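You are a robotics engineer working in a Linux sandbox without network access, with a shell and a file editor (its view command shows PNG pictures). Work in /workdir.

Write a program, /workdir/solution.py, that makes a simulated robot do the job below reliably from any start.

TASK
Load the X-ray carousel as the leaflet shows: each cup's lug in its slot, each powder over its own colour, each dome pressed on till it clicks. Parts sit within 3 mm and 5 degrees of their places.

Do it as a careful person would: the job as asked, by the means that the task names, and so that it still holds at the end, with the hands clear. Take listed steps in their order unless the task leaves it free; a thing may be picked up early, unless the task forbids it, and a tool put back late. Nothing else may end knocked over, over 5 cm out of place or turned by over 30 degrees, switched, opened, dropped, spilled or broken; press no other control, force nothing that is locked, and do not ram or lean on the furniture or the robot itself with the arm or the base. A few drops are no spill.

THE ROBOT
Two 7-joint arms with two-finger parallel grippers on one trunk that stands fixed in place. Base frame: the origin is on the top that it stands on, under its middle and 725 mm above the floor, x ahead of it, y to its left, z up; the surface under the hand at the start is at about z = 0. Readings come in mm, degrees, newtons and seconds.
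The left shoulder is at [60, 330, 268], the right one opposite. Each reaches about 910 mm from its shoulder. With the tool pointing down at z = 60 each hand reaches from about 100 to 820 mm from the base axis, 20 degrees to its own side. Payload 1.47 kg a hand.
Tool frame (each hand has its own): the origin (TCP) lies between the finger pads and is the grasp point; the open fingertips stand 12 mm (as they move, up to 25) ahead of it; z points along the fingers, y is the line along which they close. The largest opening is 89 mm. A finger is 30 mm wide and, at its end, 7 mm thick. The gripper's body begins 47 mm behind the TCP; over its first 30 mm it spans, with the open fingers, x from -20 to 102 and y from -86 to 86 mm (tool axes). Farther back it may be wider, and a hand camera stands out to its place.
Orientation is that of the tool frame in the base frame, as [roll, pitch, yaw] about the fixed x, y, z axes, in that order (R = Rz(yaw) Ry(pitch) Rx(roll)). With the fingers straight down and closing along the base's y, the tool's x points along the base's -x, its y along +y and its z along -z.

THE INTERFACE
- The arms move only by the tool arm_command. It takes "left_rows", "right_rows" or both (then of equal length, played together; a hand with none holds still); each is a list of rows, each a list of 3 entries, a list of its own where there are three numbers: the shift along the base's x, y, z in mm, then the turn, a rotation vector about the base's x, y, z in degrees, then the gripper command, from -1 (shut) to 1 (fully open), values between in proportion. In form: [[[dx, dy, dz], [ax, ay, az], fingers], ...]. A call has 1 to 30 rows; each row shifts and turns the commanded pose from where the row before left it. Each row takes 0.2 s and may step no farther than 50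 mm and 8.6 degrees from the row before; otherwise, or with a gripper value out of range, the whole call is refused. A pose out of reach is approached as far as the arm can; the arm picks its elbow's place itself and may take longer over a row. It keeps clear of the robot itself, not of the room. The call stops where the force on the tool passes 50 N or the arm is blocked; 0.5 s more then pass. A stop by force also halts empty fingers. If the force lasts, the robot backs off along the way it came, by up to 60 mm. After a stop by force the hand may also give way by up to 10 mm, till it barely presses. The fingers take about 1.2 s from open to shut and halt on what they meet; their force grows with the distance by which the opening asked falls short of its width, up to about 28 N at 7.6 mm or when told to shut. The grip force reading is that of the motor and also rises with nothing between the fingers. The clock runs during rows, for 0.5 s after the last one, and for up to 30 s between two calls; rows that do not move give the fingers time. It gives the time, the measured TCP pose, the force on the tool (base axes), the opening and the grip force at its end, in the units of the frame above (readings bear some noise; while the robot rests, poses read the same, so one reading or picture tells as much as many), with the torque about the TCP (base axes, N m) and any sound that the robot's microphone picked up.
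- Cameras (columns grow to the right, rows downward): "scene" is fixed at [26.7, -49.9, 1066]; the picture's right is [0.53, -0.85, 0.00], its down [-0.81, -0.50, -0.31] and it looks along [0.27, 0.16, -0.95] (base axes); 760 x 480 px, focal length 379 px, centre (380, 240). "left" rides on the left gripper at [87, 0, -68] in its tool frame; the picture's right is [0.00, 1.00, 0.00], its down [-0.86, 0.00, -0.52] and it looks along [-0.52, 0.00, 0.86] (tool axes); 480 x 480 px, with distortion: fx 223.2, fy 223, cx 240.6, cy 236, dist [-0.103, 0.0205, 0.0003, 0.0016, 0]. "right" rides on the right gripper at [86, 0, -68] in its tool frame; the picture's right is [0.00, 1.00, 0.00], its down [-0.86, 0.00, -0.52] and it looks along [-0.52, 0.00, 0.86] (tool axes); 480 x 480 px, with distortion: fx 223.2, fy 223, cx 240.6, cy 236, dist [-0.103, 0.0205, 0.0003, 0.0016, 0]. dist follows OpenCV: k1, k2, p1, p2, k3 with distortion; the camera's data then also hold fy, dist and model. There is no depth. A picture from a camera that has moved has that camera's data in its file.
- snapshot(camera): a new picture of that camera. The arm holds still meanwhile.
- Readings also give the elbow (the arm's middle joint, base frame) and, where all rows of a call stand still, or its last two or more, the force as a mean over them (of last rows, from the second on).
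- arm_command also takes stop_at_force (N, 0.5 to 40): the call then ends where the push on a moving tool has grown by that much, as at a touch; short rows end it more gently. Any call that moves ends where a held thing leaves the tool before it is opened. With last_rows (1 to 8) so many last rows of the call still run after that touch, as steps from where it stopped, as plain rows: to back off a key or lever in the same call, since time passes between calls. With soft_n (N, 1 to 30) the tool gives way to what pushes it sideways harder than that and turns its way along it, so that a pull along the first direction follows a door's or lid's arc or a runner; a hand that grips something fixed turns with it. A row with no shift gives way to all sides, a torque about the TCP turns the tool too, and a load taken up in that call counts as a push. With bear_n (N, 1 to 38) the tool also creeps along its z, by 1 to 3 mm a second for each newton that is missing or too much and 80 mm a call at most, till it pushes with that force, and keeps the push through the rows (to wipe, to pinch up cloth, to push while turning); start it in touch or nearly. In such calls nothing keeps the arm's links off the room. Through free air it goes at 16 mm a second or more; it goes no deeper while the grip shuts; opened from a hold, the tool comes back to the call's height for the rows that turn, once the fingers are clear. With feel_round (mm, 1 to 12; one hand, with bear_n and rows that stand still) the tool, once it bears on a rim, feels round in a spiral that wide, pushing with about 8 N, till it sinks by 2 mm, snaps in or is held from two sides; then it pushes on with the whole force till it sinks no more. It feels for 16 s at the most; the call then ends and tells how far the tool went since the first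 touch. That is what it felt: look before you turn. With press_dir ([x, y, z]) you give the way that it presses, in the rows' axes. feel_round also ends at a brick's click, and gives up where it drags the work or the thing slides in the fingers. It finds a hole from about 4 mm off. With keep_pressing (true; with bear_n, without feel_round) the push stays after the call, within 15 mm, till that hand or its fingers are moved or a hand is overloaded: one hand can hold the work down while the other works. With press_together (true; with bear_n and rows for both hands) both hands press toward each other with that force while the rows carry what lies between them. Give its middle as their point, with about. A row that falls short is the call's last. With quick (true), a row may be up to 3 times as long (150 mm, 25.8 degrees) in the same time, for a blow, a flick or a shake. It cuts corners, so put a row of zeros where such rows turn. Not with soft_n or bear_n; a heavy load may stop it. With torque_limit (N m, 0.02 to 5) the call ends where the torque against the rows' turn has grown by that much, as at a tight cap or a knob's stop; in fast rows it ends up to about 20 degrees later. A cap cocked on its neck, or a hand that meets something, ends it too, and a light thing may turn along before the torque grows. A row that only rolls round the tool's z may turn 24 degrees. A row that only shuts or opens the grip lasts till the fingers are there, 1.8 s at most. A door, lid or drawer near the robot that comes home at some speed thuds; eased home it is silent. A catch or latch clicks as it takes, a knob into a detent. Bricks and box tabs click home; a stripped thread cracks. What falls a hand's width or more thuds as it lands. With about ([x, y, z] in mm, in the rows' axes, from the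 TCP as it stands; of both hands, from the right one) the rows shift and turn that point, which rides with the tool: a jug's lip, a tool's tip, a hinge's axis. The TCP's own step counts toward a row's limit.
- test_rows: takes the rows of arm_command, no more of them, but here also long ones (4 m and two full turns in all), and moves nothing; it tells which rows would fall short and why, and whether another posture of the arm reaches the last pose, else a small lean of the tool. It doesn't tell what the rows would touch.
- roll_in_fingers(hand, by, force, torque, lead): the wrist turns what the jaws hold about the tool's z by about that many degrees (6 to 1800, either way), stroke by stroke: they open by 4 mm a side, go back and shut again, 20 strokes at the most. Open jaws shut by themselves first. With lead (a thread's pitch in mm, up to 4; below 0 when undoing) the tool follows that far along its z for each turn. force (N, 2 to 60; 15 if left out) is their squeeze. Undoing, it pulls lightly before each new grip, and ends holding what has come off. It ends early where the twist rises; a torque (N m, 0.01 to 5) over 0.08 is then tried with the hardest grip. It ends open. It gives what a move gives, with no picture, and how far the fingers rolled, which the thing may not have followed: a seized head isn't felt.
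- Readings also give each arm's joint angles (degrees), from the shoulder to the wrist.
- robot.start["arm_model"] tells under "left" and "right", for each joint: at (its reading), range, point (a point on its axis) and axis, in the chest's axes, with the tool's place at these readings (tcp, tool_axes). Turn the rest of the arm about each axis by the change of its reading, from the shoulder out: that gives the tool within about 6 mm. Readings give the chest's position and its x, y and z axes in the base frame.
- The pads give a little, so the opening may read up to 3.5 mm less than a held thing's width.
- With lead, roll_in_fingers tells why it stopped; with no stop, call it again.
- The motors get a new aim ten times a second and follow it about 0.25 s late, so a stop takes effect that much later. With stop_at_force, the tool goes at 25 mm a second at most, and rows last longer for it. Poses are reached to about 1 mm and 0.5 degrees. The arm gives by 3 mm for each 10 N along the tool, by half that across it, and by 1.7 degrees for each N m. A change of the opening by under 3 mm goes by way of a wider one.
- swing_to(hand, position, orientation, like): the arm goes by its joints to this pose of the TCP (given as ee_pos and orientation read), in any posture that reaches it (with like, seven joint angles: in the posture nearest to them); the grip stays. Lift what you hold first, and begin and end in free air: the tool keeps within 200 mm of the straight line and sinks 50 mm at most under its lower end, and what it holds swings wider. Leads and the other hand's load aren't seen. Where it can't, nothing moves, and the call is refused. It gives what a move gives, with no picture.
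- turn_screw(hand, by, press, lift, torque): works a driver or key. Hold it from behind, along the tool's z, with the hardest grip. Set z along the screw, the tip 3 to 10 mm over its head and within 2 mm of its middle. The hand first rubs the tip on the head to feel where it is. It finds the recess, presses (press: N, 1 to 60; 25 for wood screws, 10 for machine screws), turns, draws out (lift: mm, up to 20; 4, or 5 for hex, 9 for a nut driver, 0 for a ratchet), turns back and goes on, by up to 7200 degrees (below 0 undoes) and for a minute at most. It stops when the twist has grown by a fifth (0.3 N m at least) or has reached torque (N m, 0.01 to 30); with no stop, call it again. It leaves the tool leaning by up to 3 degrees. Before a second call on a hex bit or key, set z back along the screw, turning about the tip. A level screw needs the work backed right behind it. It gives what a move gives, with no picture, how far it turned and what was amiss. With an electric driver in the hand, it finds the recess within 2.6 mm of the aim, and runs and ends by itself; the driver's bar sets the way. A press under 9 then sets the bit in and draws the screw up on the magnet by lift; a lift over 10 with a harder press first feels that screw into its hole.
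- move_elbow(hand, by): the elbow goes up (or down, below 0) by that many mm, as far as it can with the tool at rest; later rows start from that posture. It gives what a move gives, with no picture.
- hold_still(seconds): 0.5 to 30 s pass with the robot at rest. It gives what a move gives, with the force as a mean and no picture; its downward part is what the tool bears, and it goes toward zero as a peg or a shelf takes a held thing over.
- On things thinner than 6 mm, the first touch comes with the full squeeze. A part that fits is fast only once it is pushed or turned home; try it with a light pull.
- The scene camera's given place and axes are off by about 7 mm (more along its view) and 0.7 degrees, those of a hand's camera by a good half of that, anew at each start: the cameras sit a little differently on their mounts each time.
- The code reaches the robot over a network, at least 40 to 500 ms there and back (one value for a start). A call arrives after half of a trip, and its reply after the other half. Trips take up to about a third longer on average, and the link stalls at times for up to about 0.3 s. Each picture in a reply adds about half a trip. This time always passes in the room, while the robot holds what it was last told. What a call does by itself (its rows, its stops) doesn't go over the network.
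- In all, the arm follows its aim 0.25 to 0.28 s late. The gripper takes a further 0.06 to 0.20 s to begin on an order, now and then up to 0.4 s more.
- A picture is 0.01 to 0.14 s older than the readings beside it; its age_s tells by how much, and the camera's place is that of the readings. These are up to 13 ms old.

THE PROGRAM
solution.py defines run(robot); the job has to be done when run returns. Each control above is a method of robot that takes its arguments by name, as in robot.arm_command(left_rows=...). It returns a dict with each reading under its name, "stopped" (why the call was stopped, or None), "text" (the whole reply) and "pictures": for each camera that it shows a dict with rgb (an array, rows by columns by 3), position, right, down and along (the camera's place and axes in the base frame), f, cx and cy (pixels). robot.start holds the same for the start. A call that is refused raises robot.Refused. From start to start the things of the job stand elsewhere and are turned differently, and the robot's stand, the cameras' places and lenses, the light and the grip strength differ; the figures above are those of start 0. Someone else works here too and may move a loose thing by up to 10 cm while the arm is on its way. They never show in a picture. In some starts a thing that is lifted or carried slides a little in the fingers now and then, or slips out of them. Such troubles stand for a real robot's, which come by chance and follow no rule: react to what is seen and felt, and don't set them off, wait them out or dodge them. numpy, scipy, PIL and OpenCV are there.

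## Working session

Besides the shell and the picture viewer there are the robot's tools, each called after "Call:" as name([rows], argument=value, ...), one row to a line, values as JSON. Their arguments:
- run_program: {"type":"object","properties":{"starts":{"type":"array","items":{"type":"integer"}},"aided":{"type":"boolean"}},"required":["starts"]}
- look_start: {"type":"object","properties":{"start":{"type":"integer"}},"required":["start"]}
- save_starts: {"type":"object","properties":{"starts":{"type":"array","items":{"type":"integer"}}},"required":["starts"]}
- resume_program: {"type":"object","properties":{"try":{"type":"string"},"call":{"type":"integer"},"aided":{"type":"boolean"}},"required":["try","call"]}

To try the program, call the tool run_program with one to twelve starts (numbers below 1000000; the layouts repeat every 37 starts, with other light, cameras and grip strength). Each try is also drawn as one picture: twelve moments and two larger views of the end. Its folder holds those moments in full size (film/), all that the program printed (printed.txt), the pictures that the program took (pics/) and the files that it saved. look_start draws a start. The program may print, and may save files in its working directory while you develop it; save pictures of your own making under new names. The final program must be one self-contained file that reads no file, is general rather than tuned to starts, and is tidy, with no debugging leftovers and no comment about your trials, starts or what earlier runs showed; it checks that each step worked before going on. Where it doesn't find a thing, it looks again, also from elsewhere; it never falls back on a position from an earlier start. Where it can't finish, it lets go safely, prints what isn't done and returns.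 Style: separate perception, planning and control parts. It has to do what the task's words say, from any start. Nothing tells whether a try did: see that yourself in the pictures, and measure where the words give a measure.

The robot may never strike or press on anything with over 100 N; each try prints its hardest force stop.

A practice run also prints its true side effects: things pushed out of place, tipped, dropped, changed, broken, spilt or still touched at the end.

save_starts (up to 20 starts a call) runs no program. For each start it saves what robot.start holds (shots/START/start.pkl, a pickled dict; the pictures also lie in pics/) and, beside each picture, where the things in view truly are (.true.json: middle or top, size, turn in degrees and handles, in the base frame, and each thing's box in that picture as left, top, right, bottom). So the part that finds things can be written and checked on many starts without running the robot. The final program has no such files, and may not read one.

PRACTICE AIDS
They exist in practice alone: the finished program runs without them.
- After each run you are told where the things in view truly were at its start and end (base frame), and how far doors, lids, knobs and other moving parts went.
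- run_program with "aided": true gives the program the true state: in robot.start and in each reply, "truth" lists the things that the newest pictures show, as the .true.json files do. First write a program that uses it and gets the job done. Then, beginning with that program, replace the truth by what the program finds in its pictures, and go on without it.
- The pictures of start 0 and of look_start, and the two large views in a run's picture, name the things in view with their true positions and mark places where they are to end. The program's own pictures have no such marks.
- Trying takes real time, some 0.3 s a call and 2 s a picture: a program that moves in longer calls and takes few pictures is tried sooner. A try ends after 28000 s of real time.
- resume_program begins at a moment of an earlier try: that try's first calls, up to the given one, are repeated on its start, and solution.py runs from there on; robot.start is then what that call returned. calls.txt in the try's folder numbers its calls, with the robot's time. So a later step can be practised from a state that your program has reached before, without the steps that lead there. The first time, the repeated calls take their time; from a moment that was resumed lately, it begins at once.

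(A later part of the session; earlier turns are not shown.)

```bash
cd /workdir; ls; ls dev; wc -l src/*.py; cat src/8_job.py
```

```text
__pycache__
dev
m.png
m2.png
m3.png
pics
runs
shots
solution.py
src
src_v1
src_v2
src_v3
src_v4
src_v5
src_v6
start0
M3.npy
M5.npy
a.txt
b.txt
calR.npy
cu.py
cv0.py
dr.py
drop.py
e1.py
e2.py
e3.py
e4.py
e5.py
e6.py
ed.py
exp1.py
final_v1.py
final_v2.py
g1.py
g2.py
g3.py
g4.py
g5.py
g6.py
g7.py
glance.py
h1.py
h2.py
h3.py
h4.py
h5.py
held.pkl
hooks.py
hover.pkl
ins.py
k1.py
k10.py
k11.py
k12.py
k13.py
k14.py
k15.py
k16.py
k17.py
k18.py
k19.py
k2.py
k20.py
k3.py
k4.py
k5.py
k6.py
k7.py
k8.py
k9.py
ld.py
lint.py
mk.sh
noclick.py
p1.py
p2.py
p3.py
p4.py
p5.py
p6.py
probe.py
q1.py
q10.py
q2.py
q3.py
q4.py
q5.py
q6.py
q7.py
q8.py
q9.py
r1.py
r2.py
r3.py
r4.py
sheet.py
short.py
sl.py
sol_built.py
st.sh
sv.py
t1.py
t10.py
t11.py
t12.py
t13.py
t2.py
t2b.py
t3.py
t4.py
t4b.py
t5.py
t5a.py
t6.py
t7.py
t8.py
t9.py
tip.py
tr.py
v.sh
x.py
x2.py
xlib.py
   232 src/1_geometry.py
   377 src/2_view.py
   258 src/3_find.py
   275 src/4_watch.py
   242 src/5_plan.py
   212 src/6_choose.py
   125 src/7_control.py
   446 src/8_job.py
  2167 total
# ======================================================================================
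# The job
# ======================================================================================

MAX_ROUNDS = 30         # of picking up, for each kind of part
MAX_SEARCHES = 20       # looks in a row that bring no part to light


class Job:
    """Loads the carousel part by part, checking each step and taking stock after a setback."""

    def __init__(self, robot):
        self.robot, self.world, self.arms = robot, World(), Arms(robot)
        self.cameras = Cameras(robot, self.arms, self.world)
        self.rng = np.random.default_rng(0)
        self.hand = None                    # the hand at work; the other is parked
        self.parked = set()
        self.held, self.grip = None, None   # the part in that hand, and its pose in the tool's frame
        self.lost = None                    # a part that has to be looked for where it last was

    # ---- Getting about ----

    def travel(self, goals, then=lambda goal: goal):
        """Take the hand to the first goal that has a free way and from which the arm can go on to then(goal)."""
        hand, arms = self.hand, self.arms
        load = (self.held.shape, self.grip) if self.held else ()
        space = Space(self.world, arms, hand, hand_spheres(arms[hand].gap, *load))
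        for index in spread_out(len(goals), self.rng):
            path = plan_path(space, arms[hand], goals[index], self.rng, laden=bool(load))
            if path is not None and arms.can_follow(hand, [*path, then(goals[index])]):
                self.parked.discard(hand)
                near_wall = space.elbow_room(path).min() < 80       # where the elbow must not stray far
                for stretch in np.array_split(path, 1 + near_wall * len(path) // 8):
                    arms.follow(hand, stretch)
                    arms.raise_elbow(hand)
                return index
        raise Setback(f"the {hand} hand has no free way")

    def lift(self):
        """Draw the hand back along its axis until it, and what it holds, is over all that stands around."""
        hand, tool = self.hand, self.arms.aims[self.hand]
        wanted = carry_height(self.held.shape) - origin(tool @ self.grip)[2] if self.held else 105 - origin(tool)[2]
        if wanted > 2:
            self.arms.go_straight(hand, from_polar(hand, to_polar(hand, backed_off(tool, wanted / -tool[2, 2]))), 20)

    def park(self):
        if self.hand not in self.parked:
            self.travel(plan_parking(self.world, self.arms, self.hand))
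            if self.arms.twisted(self.hand) and not self.held:
                self.arms.untwist(self.hand)
            self.parked.add(self.hand)

    def take_turn(self, hand):
        """Give the bench to this hand."""
        self.hand = OTHER[hand]
        self.park()
        self.hand = hand
        if self.arms.twisted(hand):
            self.park()

    # ---- Looking ----

    def look(self, camera=None):
        self.cameras.note(self.cameras.view(camera or self.hand))

    def survey(self):
        """Find the leaflet, which tells how the bench lies, and then all else that shows."""
        pictures = self.robot.start["pictures"]
        for _ in range(4):
            views = [self.cameras.view(camera, pictures.get(camera)) for camera in (*HANDS, "scene")]
            self.world.leaflet, pictures = find_leaflet(views), {}
            if self.world.leaflet is not None:
                for view in views:
                    hide_leaflet(view, self.world.leaflet)
                    self.cameras.note(view)
                return
            for hand in HANDS:
                self.arms.go_straight(hand, plan_glance(hand, self.arms.aims[hand]), 20)
        raise Setback("the leaflet is not to be seen")

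    def search(self):
        """Look once more, from where most of the doubtful bench shows."""
        views = {hand: self.cameras.blank_view(hand) for hand in HANDS}
        options = plan_search(self.world, self.arms, views, self.hand, self.rng)
        if options:
            self.take_turn(options[0][0])
            self.travel([tool for hand, tool in options if hand == self.hand])
            self.look()
        self.look("scene")

    def inspect(self, place):
        """Three views from different sides of the point that place() gives."""
        hand, arms = self.hand, self.arms
        arms.set_opening(hand, FULL_GAP)
        first_side = np.copysign(1, to_polar(hand, arms[hand].tool)[3])
        views = []
        for side, height in zip(first_side * np.array([1, 0, -1]), (130, 90, 110)):
            self.travel(plan_inspection(self.world, arms, hand, self.cameras.blank_view(hand), place(), side, height))
            views.append(self.cameras.view(hand))
            self.cameras.note(views[-1])
        return views

    def calibrate(self):
        """Find how the hand's camera sits, from three views of the carousel."""
        if self.hand not in self.cameras.calibrated:
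            if not self.cameras.calibrate(self.hand, self.inspect(lambda: origin(self.world.carousel))):
                self.look("scene")
                raise Setback("the views of the carousel do not agree")

    def examine(self, part):
        """Look closely at a part that seems out of reach, and at the leaflet, which may be what is in the way."""
        part.examined = True
        self.take_turn(min(HANDS, key=lambda hand: abs(length(origin(part.pose) - SHOULDER[hand]) - 480)))
        self.calibrate()
        self.cameras.note_leaflet(self.inspect(lambda: origin(part.pose)))

    def follow_trace(self, part):
        """See how a fallen powder stands where its colour last showed on the bench; tells whether it is there."""
        world = self.world
        views = [without_carousel(view, world) for view in self.inspect(lambda: world.traces[part.colour])]
        pose, found = find_fallen(views, part.colour, world.traces.pop(part.colour), 26)
        if found:
            world.parts = [other for other in world.parts if length(origin(other.pose) - origin(pose)) > 30]
            world.regain(part, pose)
        return found

    def seek_lost(self, needed=0.4):
        """Look closely for a lost part that may have tipped over, or lie on the carousel or on another part."""
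        part, world = self.lost, self.world
        self.calibrate()
        if not (part.colour in world.traces and self.follow_trace(part)):
            centre = origin(world.carousel)
            if length((origin(part.pose) - centre)[:2]) > 220:
                centre = origin(part.pose) * [1, 1, 0]
            pose, score = find_lying(self.inspect(lambda: centre), world, part, centre, 115)
            if score > needed:
                world.regain(part, pose)
        self.lost = None

    # ---- Picking up ----

    def wanted(self, shape):
        return [part for part in self.world.parts
                if part.shape is shape and self.world.stations_for(shape, part.colour)]

    def hover(self, part, anew):
        """Go to stand over the part, ready for the best grasp that the hand can reach; gives that grasp.

        Anew, grasps come first that show the part from another side.
        """
        grasps = plan_grasps(self.world, self.arms, [self.hand], part.shape, [part])
        yaw = yaw_of(self.arms[self.hand].tool)
        grasps.sort(key=lambda grasp: anew and abs(wrap(yaw_of(grasp.tool) - yaw)) < 50)
        return grasps[self.travel([backed_off(grasp.tool, HOVER) for grasp in grasps],
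                                  lambda goal: backed_off(goal, -HOVER))]

    def reach_for(self, hand, part):
        """Bring the hand over the part and look closely; gives the grasp to take."""
        self.take_turn(hand)
        self.calibrate()
        self.arms.openings[hand] = opening_for(part.shape)
        measured, misses = not part.standing, 0
        for count in range(6):
            if part not in self.world.parts:
                raise Setback(f"a {part} is not where it was seen")
            grasp = self.hover(part, anew=count > 0 and not measured)
            if measured:
                return grasp
            before = part.pose
            self.look()
            lug_wanted = part.shape is CUP and grasp.station and not part.lug_seen and count < 3
            measured = part.pose is not before and part.error < 2 and not lug_wanted
            misses += part.pose is before
            if misses == 3 and part in self.world.parts:
                self.world.parts.remove(part)
        raise Setback(f"a {part} cannot be measured")

    def pick(self, grasp):
        """Grip the part, and measure how it sits in the fingers."""
        hand, part, arms = self.hand, grasp.part, self.arms
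        arms.go_straight(hand, backed_off(grasp.tool, 30), 25)
        arms.go_straight(hand, grasp.tool, 5, stop_at_force=6)
        arms.set_opening(hand, 0)
        if not (arms.holds(hand, part.shape) if part.standing else 10 < arms[hand].gap < 2 * part.shape.radius + 4):
            raise Setback(f"the {hand} hand did not get hold of the {part}")
        tool = arms[hand].tool
        grip = grasp.footing if part.tipped else np.linalg.inv(tool) @ part.pose
        grip[1, 3] = 0
        if part.standing:
            arms.clicked = False
            view = self.cameras.view(hand)
            pose = measure_held(view, part, tool @ grip, unit(tool[:3, 0] * [1, 1, 0]), (-12, 12))
            if pose is None:
                raise Setback(f"what the {hand} hand holds does not look like a {part}")
            grip = np.linalg.inv(tool) @ pose
            part.lug_seen = part.shape is CUP and lug_score(view, pose) > LUG_SCORE
        self.world.parts.remove(part)
        self.world.traces.pop(part.colour, None)
        self.held, self.grip = part, grip

    # ---- Carrying and setting down ----

    def carry(self, plan):
        """Carry the part over the best of the planned places; gives that one."""
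        self.lift()
        tools = plan()
        if not tools:
            raise Setback(f"there is no room to put the {self.held} down")
        height = carry_height(self.held.shape) - origin(tools[0] @ self.grip)[2]
        return tools[self.travel([raised(tool, height) for tool in tools], lambda goal: raised(goal, -height))]

    def check_grip(self, view):
        """Take note if the held part has slid, and mask it in the view; tells whether it still sits well."""
        tool, part = self.arms[self.hand].tool, self.held
        pose = measure_held(view, part, tool @ self.grip, UP, (-9, 9))
        if pose is None:
            hide_part(view, part.shape, tool @ self.grip, 8)
            return False
        rise = (origin(pose) - origin(tool @ self.grip))[2]
        self.grip = np.linalg.inv(tool) @ (pose if abs(rise) > SEATED else raised(pose, -rise))
        hide_part(view, part.shape, tool @ self.grip, 2)
        return rise < SEATED and self.arms.holds(self.hand, part.shape)

    def let_go(self):
        self.arms.set_opening(self.hand, opening_for(self.held.shape) - 4)
        self.held = None
        self.lift()

    def rest(self):
        """Stand the held part on open bench."""
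        def plan():
            return plan_resting(self.world, self.arms, self.hand, part.shape, self.grip)

        part = self.held
        self.carry(plan)
        view = self.cameras.view(self.hand)
        self.check_grip(view)
        self.cameras.note(view)
        self.arms.touch_down(self.hand, raised(self.carry(plan), -2), slow=12)
        pose = self.arms[self.hand].tool @ self.grip
        part.pose, part.error = upright(origin(pose) * [1, 1, 0], yaw_of(pose)), 5.0
        part.relays += 1
        self.world.parts.append(part)
        self.let_go()

    def sight_carousel(self):
        """Measure the held part and the carousel in one picture; tells whether enough of the carousel shows."""
        view = self.cameras.view(self.hand)
        if not self.check_grip(view):
            raise Setback(f"the {self.held} no longer sits well in the fingers")
        return self.cameras.note_carousel(view)

    def seat(self, station):
        """Put the held part in its place at a station, and press it on if it is a dome."""
        def plan():
            return plan_seating(world, self.arms, self.hand, station, part.shape, self.grip)

        part, world = self.held, self.world
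        for attempt in range(3):
            self.carry(plan)
            expected = world.seat(station, part.shape)
            if not self.sight_carousel():
                self.cameras.note_carousel(self.cameras.view("scene"))
                self.travel(plan_overview(world, self.arms, self.hand, self.cameras.mounts[self.hand]))
                if not self.sight_carousel():
                    raise Setback("the carousel is not where it was")
                self.carry(plan)
            elif length(origin(world.seat(station, part.shape)) - origin(expected)) > 8:
                continue
            if self.insert(station, attempt):
                self.leave(station)
                return
        self.cameras.calibrated.discard(self.hand)
        self.lost = Part(part.shape, world.seat(station, part.shape), part.colour)
        raise Setback(f"the {part} does not go into its place")

    def insert(self, station, attempt):
        """Lower the part into its place, a little to one side or the other if it meets the rim."""
        def on_rim():
            return SEATED <= arms.height_over(hand, goal) <= entry and arms.holds(hand, shape) and not arms.clicked

        hand, shape, arms = self.hand, self.held.shape, self.arms
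        seat = self.world.seat(station, shape)
        if shape is not CUP:
            seat = upright(origin(seat), yaw_of(arms[hand].tool @ self.grip))
        goal, entry = seat @ np.linalg.inv(self.grip), shape.depth + 3
        for count, aim in enumerate(plan_feeling(goal, attempt)):
            if count:
                arms.go_straight(hand, raised(aim, entry), 10)
            arms.touch_down(hand, aim, slow=entry)
            if shape is CUP and on_rim():
                arms.wiggle(hand, origin(seat))
            if not on_rim():
                break
        else:
            if attempt == 2:
                arms.bear_down(hand, 8, 3, feel_round=3)
        if not arms.holds(hand, shape):
            raise Setback(f"the {self.held} slipped")
        height = arms.height_over(hand, goal)
        if shape is DOME and height < 3.6 and not arms.press_home(hand, self.grip):
            arms.set_opening(hand, opening_for(DOME) - 4)       # lifting it now might take the cup along
            raise Setback("the dome does not click")
        return arms.clicked if shape is DOME else abs(height) < SEATED

    def leave(self, station):
        """Let go of a part that is home, and see that it stays so."""
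        part, world = self.held, self.world
        self.let_go()
        view = self.cameras.view(self.hand)
        world.loaded[station] += 1
        self.cameras.note(view)
        part.pose = world.seat(station, part.shape)
        if not (self.arms.clicked or shows_part(view, part)):
            world.loaded[station] -= 1
            self.lost = part
            raise Setback(f"the {part} did not stay in its place")

    # ---- The whole ----

    def recover(self):
        """After a setback: set down what is held, or look for it if it fell, and get the hand clear."""
        hand, arms, world = self.hand, self.arms, self.world
        if self.held and arms.holds_something(hand) and not arms.clicked:
            self.rest()
        elif self.held:
            self.held.pose = arms[hand].tool @ self.grip
            self.held, self.lost = None, self.held
            world.suspect(origin(self.lost.pose))
        for part in [part for part in world.parts if not part.standing]:
            world.parts.remove(part)
            self.lost = part
        if arms.openings[hand] == 0:
            arms.set_opening(hand, max(arms[hand].gap + 10, opening_for(POWDER)))
        self.lift()
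        arms.set_opening(hand, FULL_GAP)
        known = list(world.parts)
        self.look()
        if any(part not in known and str(part) == str(self.lost) and part.score > 0.6 and not part.colour
               for part in world.parts):
            self.lost = None
        if self.lost:
            self.take_turn(hand)
            self.seek_lost()

    def choose(self, shape):
        """The best grasp of a part of this kind, after as many looks as it takes; None if there is none.

        A part that has often failed to be picked up is only taken when another look has shown nothing better.
        """
        world = self.world
        for count in range(MAX_SEARCHES):
            hands = sorted(HANDS, key=lambda hand: hand != self.hand)
            wanted = self.wanted(shape) if world.carousel is not None else []
            grasps = wanted and plan_grasps(world, self.arms, hands, shape, wanted)
            if grasps and (count or grasps[0].part.failures.total() < 2):
                return grasps[0]
            unexamined = [part for part in wanted if not part.examined]
            colours = world.stations_for(shape) if shape is POWDER else [""]
            traced = [colour for colour in colours if colour in world.traces]
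            if count % 2 and unexamined:
                self.examine(max(unexamined, key=lambda part: part.score))
            elif count % 6 in ((0, 2, 4) if traced else (4,)) and world.carousel is not None:
                self.lost = Part(shape, world.carousel, str(self.rng.choice(traced or colours)))
                self.seek_lost(needed=0.3)
            else:
                self.search()
        return None

    @contextmanager
    def working_at(self, tool):
        """Remember a pose at which a step fails, so that it is done another way if that happens again."""
        try:
            yield
        except Setback:
            self.world.mishaps.append((self.hand, tool))
            raise

    def load(self, hand, part):
        """Take a part to its place, or nearer to it."""
        part.failures[hand] += 1
        grasp = self.reach_for(hand, part)
        with self.working_at(grasp.tool):
            self.pick(grasp)
        part.failures.clear()
        if station := self.world.station_capped_by(part):
            self.arms.press_home(self.hand, self.grip)
            self.leave(station)
        elif grasp.station and (part.lug_seen or part.shape is not CUP):
            with self.working_at(grasp.seating):
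                self.seat(grasp.station)
        else:
            self.rest()
            if grasp.footing is not None:
                self.world.traces[part.colour] = origin(part.pose)
                self.follow_trace(part)

    def load_all(self, shape):
        troubled = False
        for _ in range(MAX_ROUNDS):
            try:
                if troubled:
                    self.recover()
                    troubled = False
                grasp = self.world.stations_for(shape) and self.choose(shape)
                if not grasp:
                    return
                self.load(grasp.hand, grasp.part)
            except (Setback, self.robot.Refused) as setback:
                print(f"Setback: {setback}.")
                troubled = True

    def stand_down(self):
        """Set down what is still held, right where it is if need be, and get the hand clear."""
        if self.held and self.arms.holds_something(self.hand):
            with suppress(Setback, self.robot.Refused):
                self.rest()
        with suppress(Setback, self.robot.Refused):
            if self.held:
                tool = self.arms.aims[self.hand]
                self.arms.touch_down(self.hand, raised(tool, -origin(tool @ self.grip)[2]), slow=12)
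                self.let_go()
            if self.hand:
                self.park()


def spread_out(count, rng):
    """Some of the indices below count: the first ones, and then ever fewer, by chance."""
    return np.flatnonzero(rng.random(count) * np.arange(1, count + 1) < 4)[:18]


def run(robot):
    job = Job(robot)
    try:
        job.survey()
        for shape in STACK:
            job.load_all(shape)
            if job.world.stations_for(shape):
                raise Setback(f"not every {shape.name} could be put in its place")
    except (Setback, robot.Refused) as setback:
        print(f"Stopping: {setback}.")
    finally:
        job.stand_down()
        undone = [f"the {shape.name} at {station}"
                  for station, count in job.world.loaded.items() for shape in STACK[count:]]
        print(f"Not done: {', '.join(undone)}." if undone else "The carousel is loaded.")
```

```bash
cd /workdir; cat src/1_geometry.py src/4_watch.py
```

```text
"""Load the X-ray carousel in the leaflet's order: four cups, four powders, four domes.

The file has five parts: geometry (sizes and frames), perception (pictures to poses),
planning (poses to grasps and paths), control (paths to robot calls) and the job.
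Lengths are in mm, angles in degrees and forces in newtons.
"""
from collections import Counter
from contextlib import contextmanager, suppress
from copy import copy
from dataclasses import dataclass, field
from functools import partial
from typing import NamedTuple

import cv2
import numpy as np
from scipy.ndimage import gaussian_filter1d, maximum_filter
from scipy.sparse.csgraph import dijkstra
from scipy.spatial.transform import Rotation

# ======================================================================================
# Geometry
# ======================================================================================


class Shape(NamedTuple):
    """One kind of part. Its frame lies in the middle of its foot; a cup's lug is on +x."""
    name: str
    radius: float
    height: float
    wall: float     # height of the straight wall by which it is gripped
    seat: float     # height of its foot over the bench when it is in place
    depth: float    # how far it slides into or over its mate
    free: float     # height over its foot that the fingertips must leave free


CUP = Shape("cup", radius=22, height=22, wall=16, seat=12, depth=6, free=7.8)
POWDER = Shape("powder", radius=15, height=14, wall=13, seat=29, depth=5, free=6.6)
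DOME = Shape("dome", radius=22, height=25, wall=10, seat=28, depth=6, free=2.2)
STACK = (CUP, POWDER, DOME)
CLUTTER_TOP = 26.0      # no part on the bench stands higher

LUG_END, LUG_HALF_WIDTH, LUG_TOP = 30.0, 3.0, 6.0
PLATE_RADIUS, PLATE_TOP, KNOB_RADIUS, KNOB_TOP = 88.0, 12.0, 11.0, 38.0
RING_CIRCLE, RING_INNER, RING_OUTER, RING_TOP = 53.0, 23.0, 29.0, 18.0
STATIONS = {"red": 0.0, "blue": 90.0, "yellow": 180.0, "green": 270.0}
LEAFLET_HALF_WIDTH, LEAFLET_LENGTH, LEAFLET_SLOPE = 210.0, 298.0, 62.0

HANDS = ("left", "right")
OTHER = {"left": "right", "right": "left"}
SHOULDER = {"left": np.array([60.0, 330.0, 268.0]), "right": np.array([60.0, -330.0, 268.0])}
UPPER_ARM, FOREARM, ELBOW_RADIUS, WRIST_OFFSET, WRIST_BACK = 297.0, 352.0, 95.0, 76.0, 247.0
MAST = np.array([[0.0, 0.0, 115.0], [-200.0, 0.0, 850.0]])
MAST_PLATE = np.array([[-108.0, -30.0, 95.0], [82.0, 30.0, 120.0]])
MAST_FOOT_RADIUS, MAST_FOOT_TOP, FLANGE_RADIUS, FLANGE_TOP = 47.0, 95.0, 64.0, 12.0
FULL_GAP, FINGER_HALF_WIDTH = 89.0, 15.0
UP = np.array([0.0, 0.0, 1.0])
BENCH_CELLS = np.array([[x, y, 0.0] for x in range(-200, 926, 25) for y in range(-900, 901, 25)])


class Setback(Exception):
    """A step did not work; the job takes stock and tries again."""


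def wrap(angle):
    return (angle + 180.0) % 360.0 - 180.0


def length(vectors):
    return np.linalg.norm(vectors, axis=-1)


def unit(vectors):
    return vectors / np.maximum(length(vectors), 1e-9)[..., None]


def heading(vectors):
    return np.degrees(np.arctan2(vectors[..., 1], vectors[..., 0]))


def direction(angles):
    radians = np.radians(angles)
    return np.stack([np.cos(radians), np.sin(radians), np.zeros_like(radians)], -1)


def frame(position=(0, 0, 0), turn=(0, 0, 0)):
    """Poses (4 x 4) from positions and rotation vectors; both may be arrays."""
    position, turn = np.broadcast_arrays(np.asarray(position, float), np.asarray(turn, float))
    pose = np.tile(np.eye(4), position.shape[:-1] + (1, 1))
    matrices = Rotation.from_rotvec(np.radians(turn.reshape(-1, 3))).as_matrix()
    pose[..., :3, :3] = matrices.reshape(turn.shape[:-1] + (3, 3))
    pose[..., :3, 3] = position
    return pose


def upright(position=(0, 0, 0), yaw=0.0):
    return frame(position, np.multiply.outer(yaw, UP))


def origin(pose):
    return pose[..., :3, 3]


def yaw_of(pose):
    return heading(pose[..., :3, 0])


def tilt_of(pose):
    return np.degrees(np.arccos(np.clip(pose[..., 2, 2], -1, 1)))


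def turn_between(start, end):
    return Rotation.from_matrix(end[:3, :3] @ start[:3, :3].T).as_rotvec(degrees=True)


def between(start, end, shares):
    """Poses at these shares of the straight way from one pose to another."""
    shift, turn = origin(end) - origin(start), turn_between(start, end)
    shares = np.asarray(shares)[..., None]
    return frame(origin(start) + shares * shift, shares * turn) @ frame(-origin(start)) @ start


def raised(pose, height):
    return frame(height * UP) @ pose


def apply(pose, points):
    """Points (n x 3) carried by one pose or by an array of poses."""
    return points @ np.swapaxes(pose[..., :3, :3], -1, -2) + pose[..., None, :3, 3]


def circle(radius, z, step=15.0):
    return radius * direction(np.arange(0.0, 360.0, step)) + z * UP


def cylinder(radius, foot, top):
    return np.vstack([circle(radius, foot), circle(radius, top)])


def lattice(*axes):
    return np.stack(np.meshgrid(*axes, indexing="ij"), -1).reshape(-1, len(axes)).astype(float)


def leaflet_point(across, up):
    """Points of the printed sheet. The leaflet's frame is mid foot edge, with y to the back."""
    slope = np.radians(LEAFLET_SLOPE)
    return np.stack(np.broadcast_arrays(across, up * np.cos(slope), up * np.sin(slope)), -1)


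def station_frame(colour, z=0.0):
    """A station in the carousel's frame; its x runs out through the slot."""
    return upright(yaw=STATIONS[colour]) @ frame([RING_CIRCLE, 0, z])


def fingertip(gap):
    """How far the fingertips stand ahead of the TCP at this opening."""
    return np.interp(gap, [0, 30, 44, 60, 75, FULL_GAP], [24.8, 24.7, 23.5, 21.1, 17.3, 12.3])


class Posture(NamedTuple):
    """One arm as it was last read."""
    tool: np.ndarray
    elbow: np.ndarray
    joints: np.ndarray
    gap: float


@dataclass(eq=False)
class Part:
    """A loose part as it was last seen."""
    shape: Shape
    pose: np.ndarray
    colour: str = ""
    lug_seen: bool = False
    score: float = 0.0
    error: float = 0.0      # how far off its place may be
    examined: bool = False
    relays: int = 0         # how often it has been set down on the way
    failures: Counter = field(default_factory=Counter)      # of each hand to pick it up

    def __str__(self):
        return f"{self.colour} {self.shape.name}".strip()

    @property
    def standing(self):
        """Whether it stands on the bench, rather than lies on something."""
        return origin(self.pose)[2] < 0.5

    @property
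    def tipped(self):
        """Whether it stands on its edge or on its head."""
        return tilt_of(self.pose) > 60


@dataclass
class World:
    """All that is known about the bench."""
    leaflet: np.ndarray = None
    leaflet_error: float = 14.0
    carousel: np.ndarray = None
    parts: list = field(default_factory=list)
    places: list = field(default_factory=list)      # where parts have stood: open bench for certain
    mishaps: list = field(default_factory=list)     # hands and tool poses with which a step has failed
    traces: dict = field(default_factory=dict)      # where each colour was last seen on the bench
    loaded: dict = field(default_factory=lambda: dict.fromkeys(STATIONS, 0))
    doubt: np.ndarray = field(default_factory=lambda: np.ones(len(BENCH_CELLS)))    # may a part hide here

    def seat(self, colour, shape):
        return self.carousel @ station_frame(colour, shape.seat)

    def stack_top(self, colour):
        return max([RING_TOP] + [shape.seat + shape.height for shape in STACK[:self.loaded[colour]]])

    def stations_for(self, shape, colour=""):
        """The stations that take such a part next."""
        return [station for station, count in self.loaded.items()
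                if count == STACK.index(shape) and colour in ("", station)]

    def station_capped_by(self, part):
        """The station, if any, on whose cup a loose dome sits squarely."""
        return next((station for station in self.stations_for(DOME) if part.shape is DOME and tilt_of(part.pose) < 7
                     and length(origin(part.pose) - origin(self.seat(station, DOME))) < 3), None)

    def regain(self, part, pose):
        """Enter a lost part that has been found at this pose."""
        part.pose, part.lug_seen, part.score, part.error = pose, False, 0.5, 2.0
        self.parts.append(part)

    def suspect(self, point):
        """Note that a part probably lies near this point."""
        self.doubt += 20 * np.exp(-(length((BENCH_CELLS - point)[:, :2]) / 90) ** 2)


def measure_held(view, part, pose, way, limits):
    """The pose of a gripped part that may have slid along this way and turned about its own axis, or None."""
    def moved(values):
        return frame(np.multiply.outer(values[..., 0], way)) @ pose @ upright(yaw=values[..., 1])

    eye, to_camera = eye_in(pose, view), np.linalg.inv(view.pose)
    lug_shows = part.shape is CUP and abs(heading(eye)) < 80
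    moves = lattice(np.arange(*limits, 0.5), np.arange(-24, 25, 1.5) if lug_shows else [0])
    body = held_outline(part, eye) if part.shape is DOME else part_outline(part.shape, eye)
    edges = join([body] + 2 * lug_shows * [lug_outline(eye, lifted=True)])
    start = moves[(pose_scores(view, edges, moved(moves)) - np.abs(moves) @ [0.005, 0.002]).argmax()]
    fit = fit_outline([view], partial(held_outline, part), lambda values: [to_camera @ moved(start + values)],
                      (1.0, 3.0 if lug_shows else 0.01), (2, 2))
    return moved(start + fit.values) if fit.share > 0.3 else None


def shows_part(view, part):
    """Whether a view shows a part about at its pose."""
    if part.colour:
        top = view.project(apply(part.pose, circle(8, part.shape.height)))
        return read(view.colour_map(part.colour), top).mean() > 0.5
    poses = part.pose @ frame(lattice(*[np.arange(-1.5, 1.6, 0.75)] * 3))
    return pose_scores(view, part_outline(part.shape, eye_in(part.pose, view)), poses).max() > 0.22


# ---- Parts that lie on other things ------------------------------------------------------

# The height of each thing's top against the distance from its axis.
PROFILES = {"cup": ([0, 15.9, 16, 18, 18.1, 22], [17, 17, 22, 22, 16, 16]),
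            "powder": ([0, 15], [14, 14]),
            "dome": ([0, 8, 14, 18, 20, 22], [24.6, 23.4, 20.4, 16.4, 10, 10]),
            "ring": ([0, RING_INNER - 0.1, RING_INNER, RING_OUTER], [0, 0, RING_TOP, RING_TOP]),
            "plate": ([0, KNOB_RADIUS, KNOB_RADIUS + 0.1, PLATE_RADIUS], [KNOB_TOP, KNOB_TOP, PLATE_TOP, PLATE_TOP])}


def relief(world, points):
    """How high the known things stand at these points of the bench."""
    things = [("plate", world.carousel), *((part.shape.name, part.pose) for part in world.parts if part.standing)]
    for station, count in world.loaded.items():
        things += [("ring", world.carousel @ station_frame(station)),
                   *((shape.name, world.seat(station, shape)) for shape in STACK[:count])]
    heights = np.zeros(len(points), np.float32)
    for name, pose in things:
        top = origin(pose)[2] + np.interp(length((points - origin(pose))[:, :2]), *PROFILES[name], right=-99)
        np.maximum(heights, top, out=heights)
    return heights


def lying_poses(world, shape, centre, reach):
    """For each mm of a square, the pose in which a part would lie on whatever is under it."""
    rim_size, size = int(shape.radius), 2 * reach + 1
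    span = np.arange(-reach - rim_size, reach + rim_size + 1)
    ground = relief(world, centre + lattice(span, span, [0])).reshape(len(span), len(span))
    sole = [circle(shape.radius - 0.4, 0, 7.5)] + [circle(shape.radius * share, 0, 30.0) for share in (0.4, 0.75)]
    sole = (np.vstack(sole) if shape is not DOME else np.vstack([sole[0], circle(19, 0)])).round().astype(int)
    turns = lattice(*[np.arange(-36, 37, 3)] * 2, [0])
    turns = turns[length(turns) <= 36]
    lowest, best = np.full((size, size), np.inf), np.zeros((size, size), int)
    for index, normal in enumerate(frame(turn=turns)[:, :3, 2]):
        drops = (sole @ normal / normal[2]).astype(np.float32)
        heights = np.max([ground[i:i + size, j:j + size] + drop for (i, j, _), drop in zip(sole + rim_size, drops)], 0)
        best[heights < lowest] = index
        lowest = np.minimum(lowest, heights)
    places = centre * [1, 1, 0] + lattice(*[span[rim_size:-rim_size]] * 2, [0]) + lowest.reshape(-1, 1) * UP
    return frame(places, turns[best.ravel()])[lowest.ravel() > 1]


def find_lying(views, world, part, centre, reach):
    """The pose near centre in which the views best show this part lying on something, and how well."""
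    def scores(poses):
        total = 0
        for view in views:
            eye = origin(view.pose) - origin(poses).mean(0)
            total = total + pose_scores(view, part_outline(part.shape, eye), poses)
            if part.colour:
                tops = view.project(apply(poses, np.vstack([circle(radius, 14, 45.0) for radius in (4, 10)])))
                total = total + 0.5 * (read(view.colour_map(part.colour), tops).mean(1) - 0.6)
        return total / len(views)

    poses = lying_poses(world, part.shape, centre, reach)
    _, patches = np.unique((origin(poses) - centre + 20)[:, :2] // 40, axis=0, return_inverse=True)
    found = []
    for patch in np.unique(patches):
        some = poses[patches.ravel() == patch]
        found.append(max(zip(scores(some), some), key=lambda pair: pair[0]))
    best = (0.0, None)
    for score, pose in sorted(found, key=lambda pair: -pair[0])[:3]:
        for step in (1.0, 1.0, 0.5):
            moves = lattice(*[[-step, 0, step]] * 5, [0])
            some = pose @ frame(moves[:, :3], 2 * moves[:, 3:])
            score, pose = max(zip(scores(some) - 0.002 * length(moves), some), key=lambda pair: pair[0])
        best = max(best, (score, pose), key=lambda pair: pair[0])
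    return best[1], best[0]


# ---- Powders that may have tipped over in a fall -----------------------------------------

def colour_patches(view, colour):
    """The places on the bench where a view shows a lone patch of this colour that is about a powder's size."""
    patches = cv2.morphologyEx(np.uint8(view.colour_map(colour) * view.bench > 0.5), cv2.MORPH_CLOSE, np.ones((9, 9)))
    _, _, boxes, middles = cv2.connectedComponentsWithStats(patches)
    points = view.on_plane(middles, POWDER.radius)
    widths, areas = boxes[:, 2:4].max(1) / view.scale(points), boxes[:, 4] / view.scale(points) ** 2
    return points[(view.scale(points) > 0.3) & (widths > 18) & (widths < 60) & (areas > 55)] * [1, 1, 0]


def colour_fit(view, colour, poses):
    """The share (up to 1) of a colour in the view that a powder's top and band account for at each of these poses."""
    top = lattice(*[np.arange(-3, 4) * 3.4] * 2, [13.4])
    top = top[length(top[:, :2]) < 12.85]
    band = cylinder(POWDER.radius, 6.9, 9.9)
    normals = np.vstack([np.tile(UP, (len(top), 1)), unit(band * [1, 1, 0])])
    sides = unit(np.cross(normals, [0.3, 0.5, 0.8]))
    pixels, along, across = (view.project(apply(poses, np.vstack([top, band]) + 0.034 * step))
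                             for step in (0, sides, np.cross(normals, sides)))
    areas = np.maximum(-1e4 * np.linalg.det(np.stack([along - pixels, across - pixels], -1)), 0)
    coloured = view.colour_map(colour) * view.bench
    agreement = coloured + cv2.dilate(coloured, np.ones((3, 3))) - view.bench
    (left, upper), (right, lower) = np.percentile(pixels, [0, 100], axis=(0, 1)).clip(0).astype(int)
    return (areas * read(agreement, pixels)).sum(1) / (coloured[upper:lower, left:right].sum() + 30)


def find_fallen(views, colour, centre, reach):
    """The pose of a powder that stands on its foot, edge or head near centre, and whether the views bear it out."""
    def best(poses):
        scores = np.mean([colour_fit(view, colour, poses) for view in views], 0)
        return poses[scores.argmax()], scores.max()

    def spread(stances, step):
        places = frame(centre + lattice(*[np.arange(-reach, reach + 0.1, step)] * 2, [0]))
        return (places[:, None] @ stances @ frame(-half)).reshape(-1, 4, 4)

    half = POWDER.height / 2 * UP
    on_edge = upright(POWDER.radius * UP, np.arange(0, 360, 15.0)) @ frame(turn=[0, 90, 0])
    pose, _ = best(np.vstack([spread(frame(half, [[0, 0, 0], [180, 0, 0]]), 1), spread(on_edge, 2)]))
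    moves = lattice(*[np.arange(-2, 2.1, 0.5)] * 2, [0], np.arange(-10, 11, 2))
    pose, score = best(upright(origin(pose) + moves[:, :3], moves[:, 3]) @ frame(-origin(pose)) @ pose)
    return pose, score > (0.25 if tilt_of(pose) > 135 else 0.62)    # on its head it shows a mere sliver of colour


def looks_tipped(view, part):
    """Whether a close view from well above shows that what seemed an upright powder is not."""
    place = origin(part.pose)
    telling = part.colour and part.error < 2 and unit(origin(view.pose) - place)[2] > 0.8 \
        and view.shows_bench(place + circle(22, 10)).all()
    return telling and tilt_of(find_fallen([view], part.colour, place, 14)[0]) > 60


# ---- Keeping the world up to date ---------------------------------------------------------

def merge_parts(world, view, found):
    """Enter the parts found in a view, and strike those that it plainly shows to be gone."""
    def apart(pair):
        return length(origin(pair[0].pose) - origin(pair[1].pose))

    unmatched, new = list(world.parts), list(found)
    for old, seen in sorted(((old, seen) for old in world.parts for seen in found if str(old) == str(seen)), key=apart):
        if old in unmatched and seen in new and apart((old, seen)) < 22 + old.error + seen.error:
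            unmatched.remove(old)
            new.remove(seen)
            moved = apart((old, seen)) > 1 + old.error + seen.error
            if old.lug_seen and not seen.lug_seen and not moved:
                seen.pose, seen.lug_seen = upright(origin(seen.pose), yaw_of(old.pose)), True
            if moved or seen.error < old.error + 1:
                old.pose, old.lug_seen, old.error = seen.pose, seen.lug_seen, seen.error
            elif seen.lug_seen and not old.lug_seen:
                old.pose, old.lug_seen = upright(origin(old.pose), yaw_of(seen.pose)), True
            old.score = max(old.score, seen.score)
    for old in unmatched:
        around = apply(old.pose, cylinder(old.shape.radius + 5, 0, old.shape.height))
        if not view.error and view.scale(origin(old.pose)) > 0.85 and view.shows_bench(around).all():
            world.parts.remove(old)
            world.suspect(origin(old.pose))
    world.parts += new
    world.places += [origin(part.pose) for part in found if (part.score > 0.42 or part.lug_seen) and part.error < 30]


def merge_traces(world, view):
    """Enter where a view shows the powders' colours on open bench."""
    for colour in STATIONS:
        for point in colour_patches(view, colour):
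            off_carousel = length(point - origin(world.carousel)) > PLATE_RADIUS + 4 + view.error
            if off_carousel and bench_prior(world, point) > 0.3:
                world.traces[colour] = point


class Cameras:
    """Takes pictures, masks the robot in them, and enters what they show in the world."""

    def __init__(self, robot, arms, world):
        self.robot, self.arms, self.world = robot, arms, world
        self.mounts = {hand: np.linalg.inv(arms[hand].tool) @ camera_pose(robot.start["pictures"][hand])
                       for hand in HANDS}
        self.calibrated = set()

    def hand_view(self, hand, picture):
        """A hand camera's picture with only its own gripper masked."""
        posture, exact = self.arms[hand], hand in self.calibrated
        view = View(picture, posture.tool @ self.mounts[hand], 0 if exact else 12)
        hide_gripper(view, posture.tool, posture.gap, 2 if exact else 6)
        return view

    def blank_view(self, hand):
        """A view that only serves to tell what the hand's camera can see."""
        return self.hand_view(hand, self.robot.start["pictures"][hand])

    def view(self, camera, picture=None):
        picture = picture or self.robot.snapshot(camera=camera)["pictures"][camera]
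        view = self.hand_view(camera, picture) if camera in HANDS else View(picture, camera_pose(picture), 25)
        hide_stand(view)
        for hand in HANDS:
            if hand != camera:
                hide_arm(view, hand, self.arms[hand].elbow, self.arms[hand].tool)
        view.backdrop = view.bench.copy()
        if self.world.leaflet is not None:
            hide_leaflet(view, self.world.leaflet)
        return view

    def calibrate(self, hand, views):
        """Correct a hand camera's mount by its views of the carousel; tells whether they agree."""
        result = calibrate_camera(views, self.world.carousel, self.world)
        if result is not None:
            correction, self.world.carousel = result
            self.mounts[hand] = self.mounts[hand] @ correction
            self.calibrated.add(hand)
        return result is not None

    def note_leaflet(self, views):
        """Enter a closer measure of the leaflet's pose, if these views show enough of it."""
        score, pose = best_leaflet(views, self.world.leaflet, np.arange(-6, 6.1, 1.0), 28, 28, 4)
        if score > 0.1:
            self.world.leaflet, self.world.leaflet_error = pose, 7.0

    def note_carousel(self, view):
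        """Enter the carousel's pose if the view shows it, and tell whether it does."""
        known, pose = self.world.carousel, find_carousel(view, self.world)
        if pose is not None:
            error = view.error_at(origin(pose))
            if known is None or error < 3 or length(origin(pose) - origin(known)) > error:
                self.world.carousel = pose
        return pose is not None

    def note(self, view):
        """Enter all that a view shows of the bench."""
        self.note_carousel(view)
        world, view = self.world, without_carousel(view, self.world)
        found = find_parts(view, world.parts)
        merge_parts(world, view, [part for part in found
                                  if bench_prior(world, origin(part.pose)) > 0.02 and not looks_tipped(view, part)])
        if world.carousel is not None:
            merge_traces(world, view)
        world.doubt *= 1 - cell_quality(view)


def without_carousel(view, world):
    """A copy of a view in which the carousel and its load are masked."""
    view = copy(view)
    if world.carousel is not None:
        view.hide_standing(apply(world.carousel, cylinder(PLATE_RADIUS + 1, 0, PLATE_TOP)))
        hide_load(view, world.carousel, world)
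    return view


def bench_prior(world, points):
    """How likely (up to 1) parts are to stand at these points: they are set out before the leaflet."""
    across, back, _ = ((points - origin(world.leaflet)) @ world.leaflet[:3, :3]).T
    return np.exp(-(across / 580) ** 4 - ((back + 220) / 320) ** 4)


def cell_quality(view):
    """How likely a view is to reveal a part in each cell of the bench."""
    corners = BENCH_CELLS[:, None] + circle(24, 12, 90.0)
    return view.shows_bench(corners).all(1) * np.interp(view.scale(BENCH_CELLS), [0.3, 0.45, 0.7], [0, 0.7, 0.95])
```

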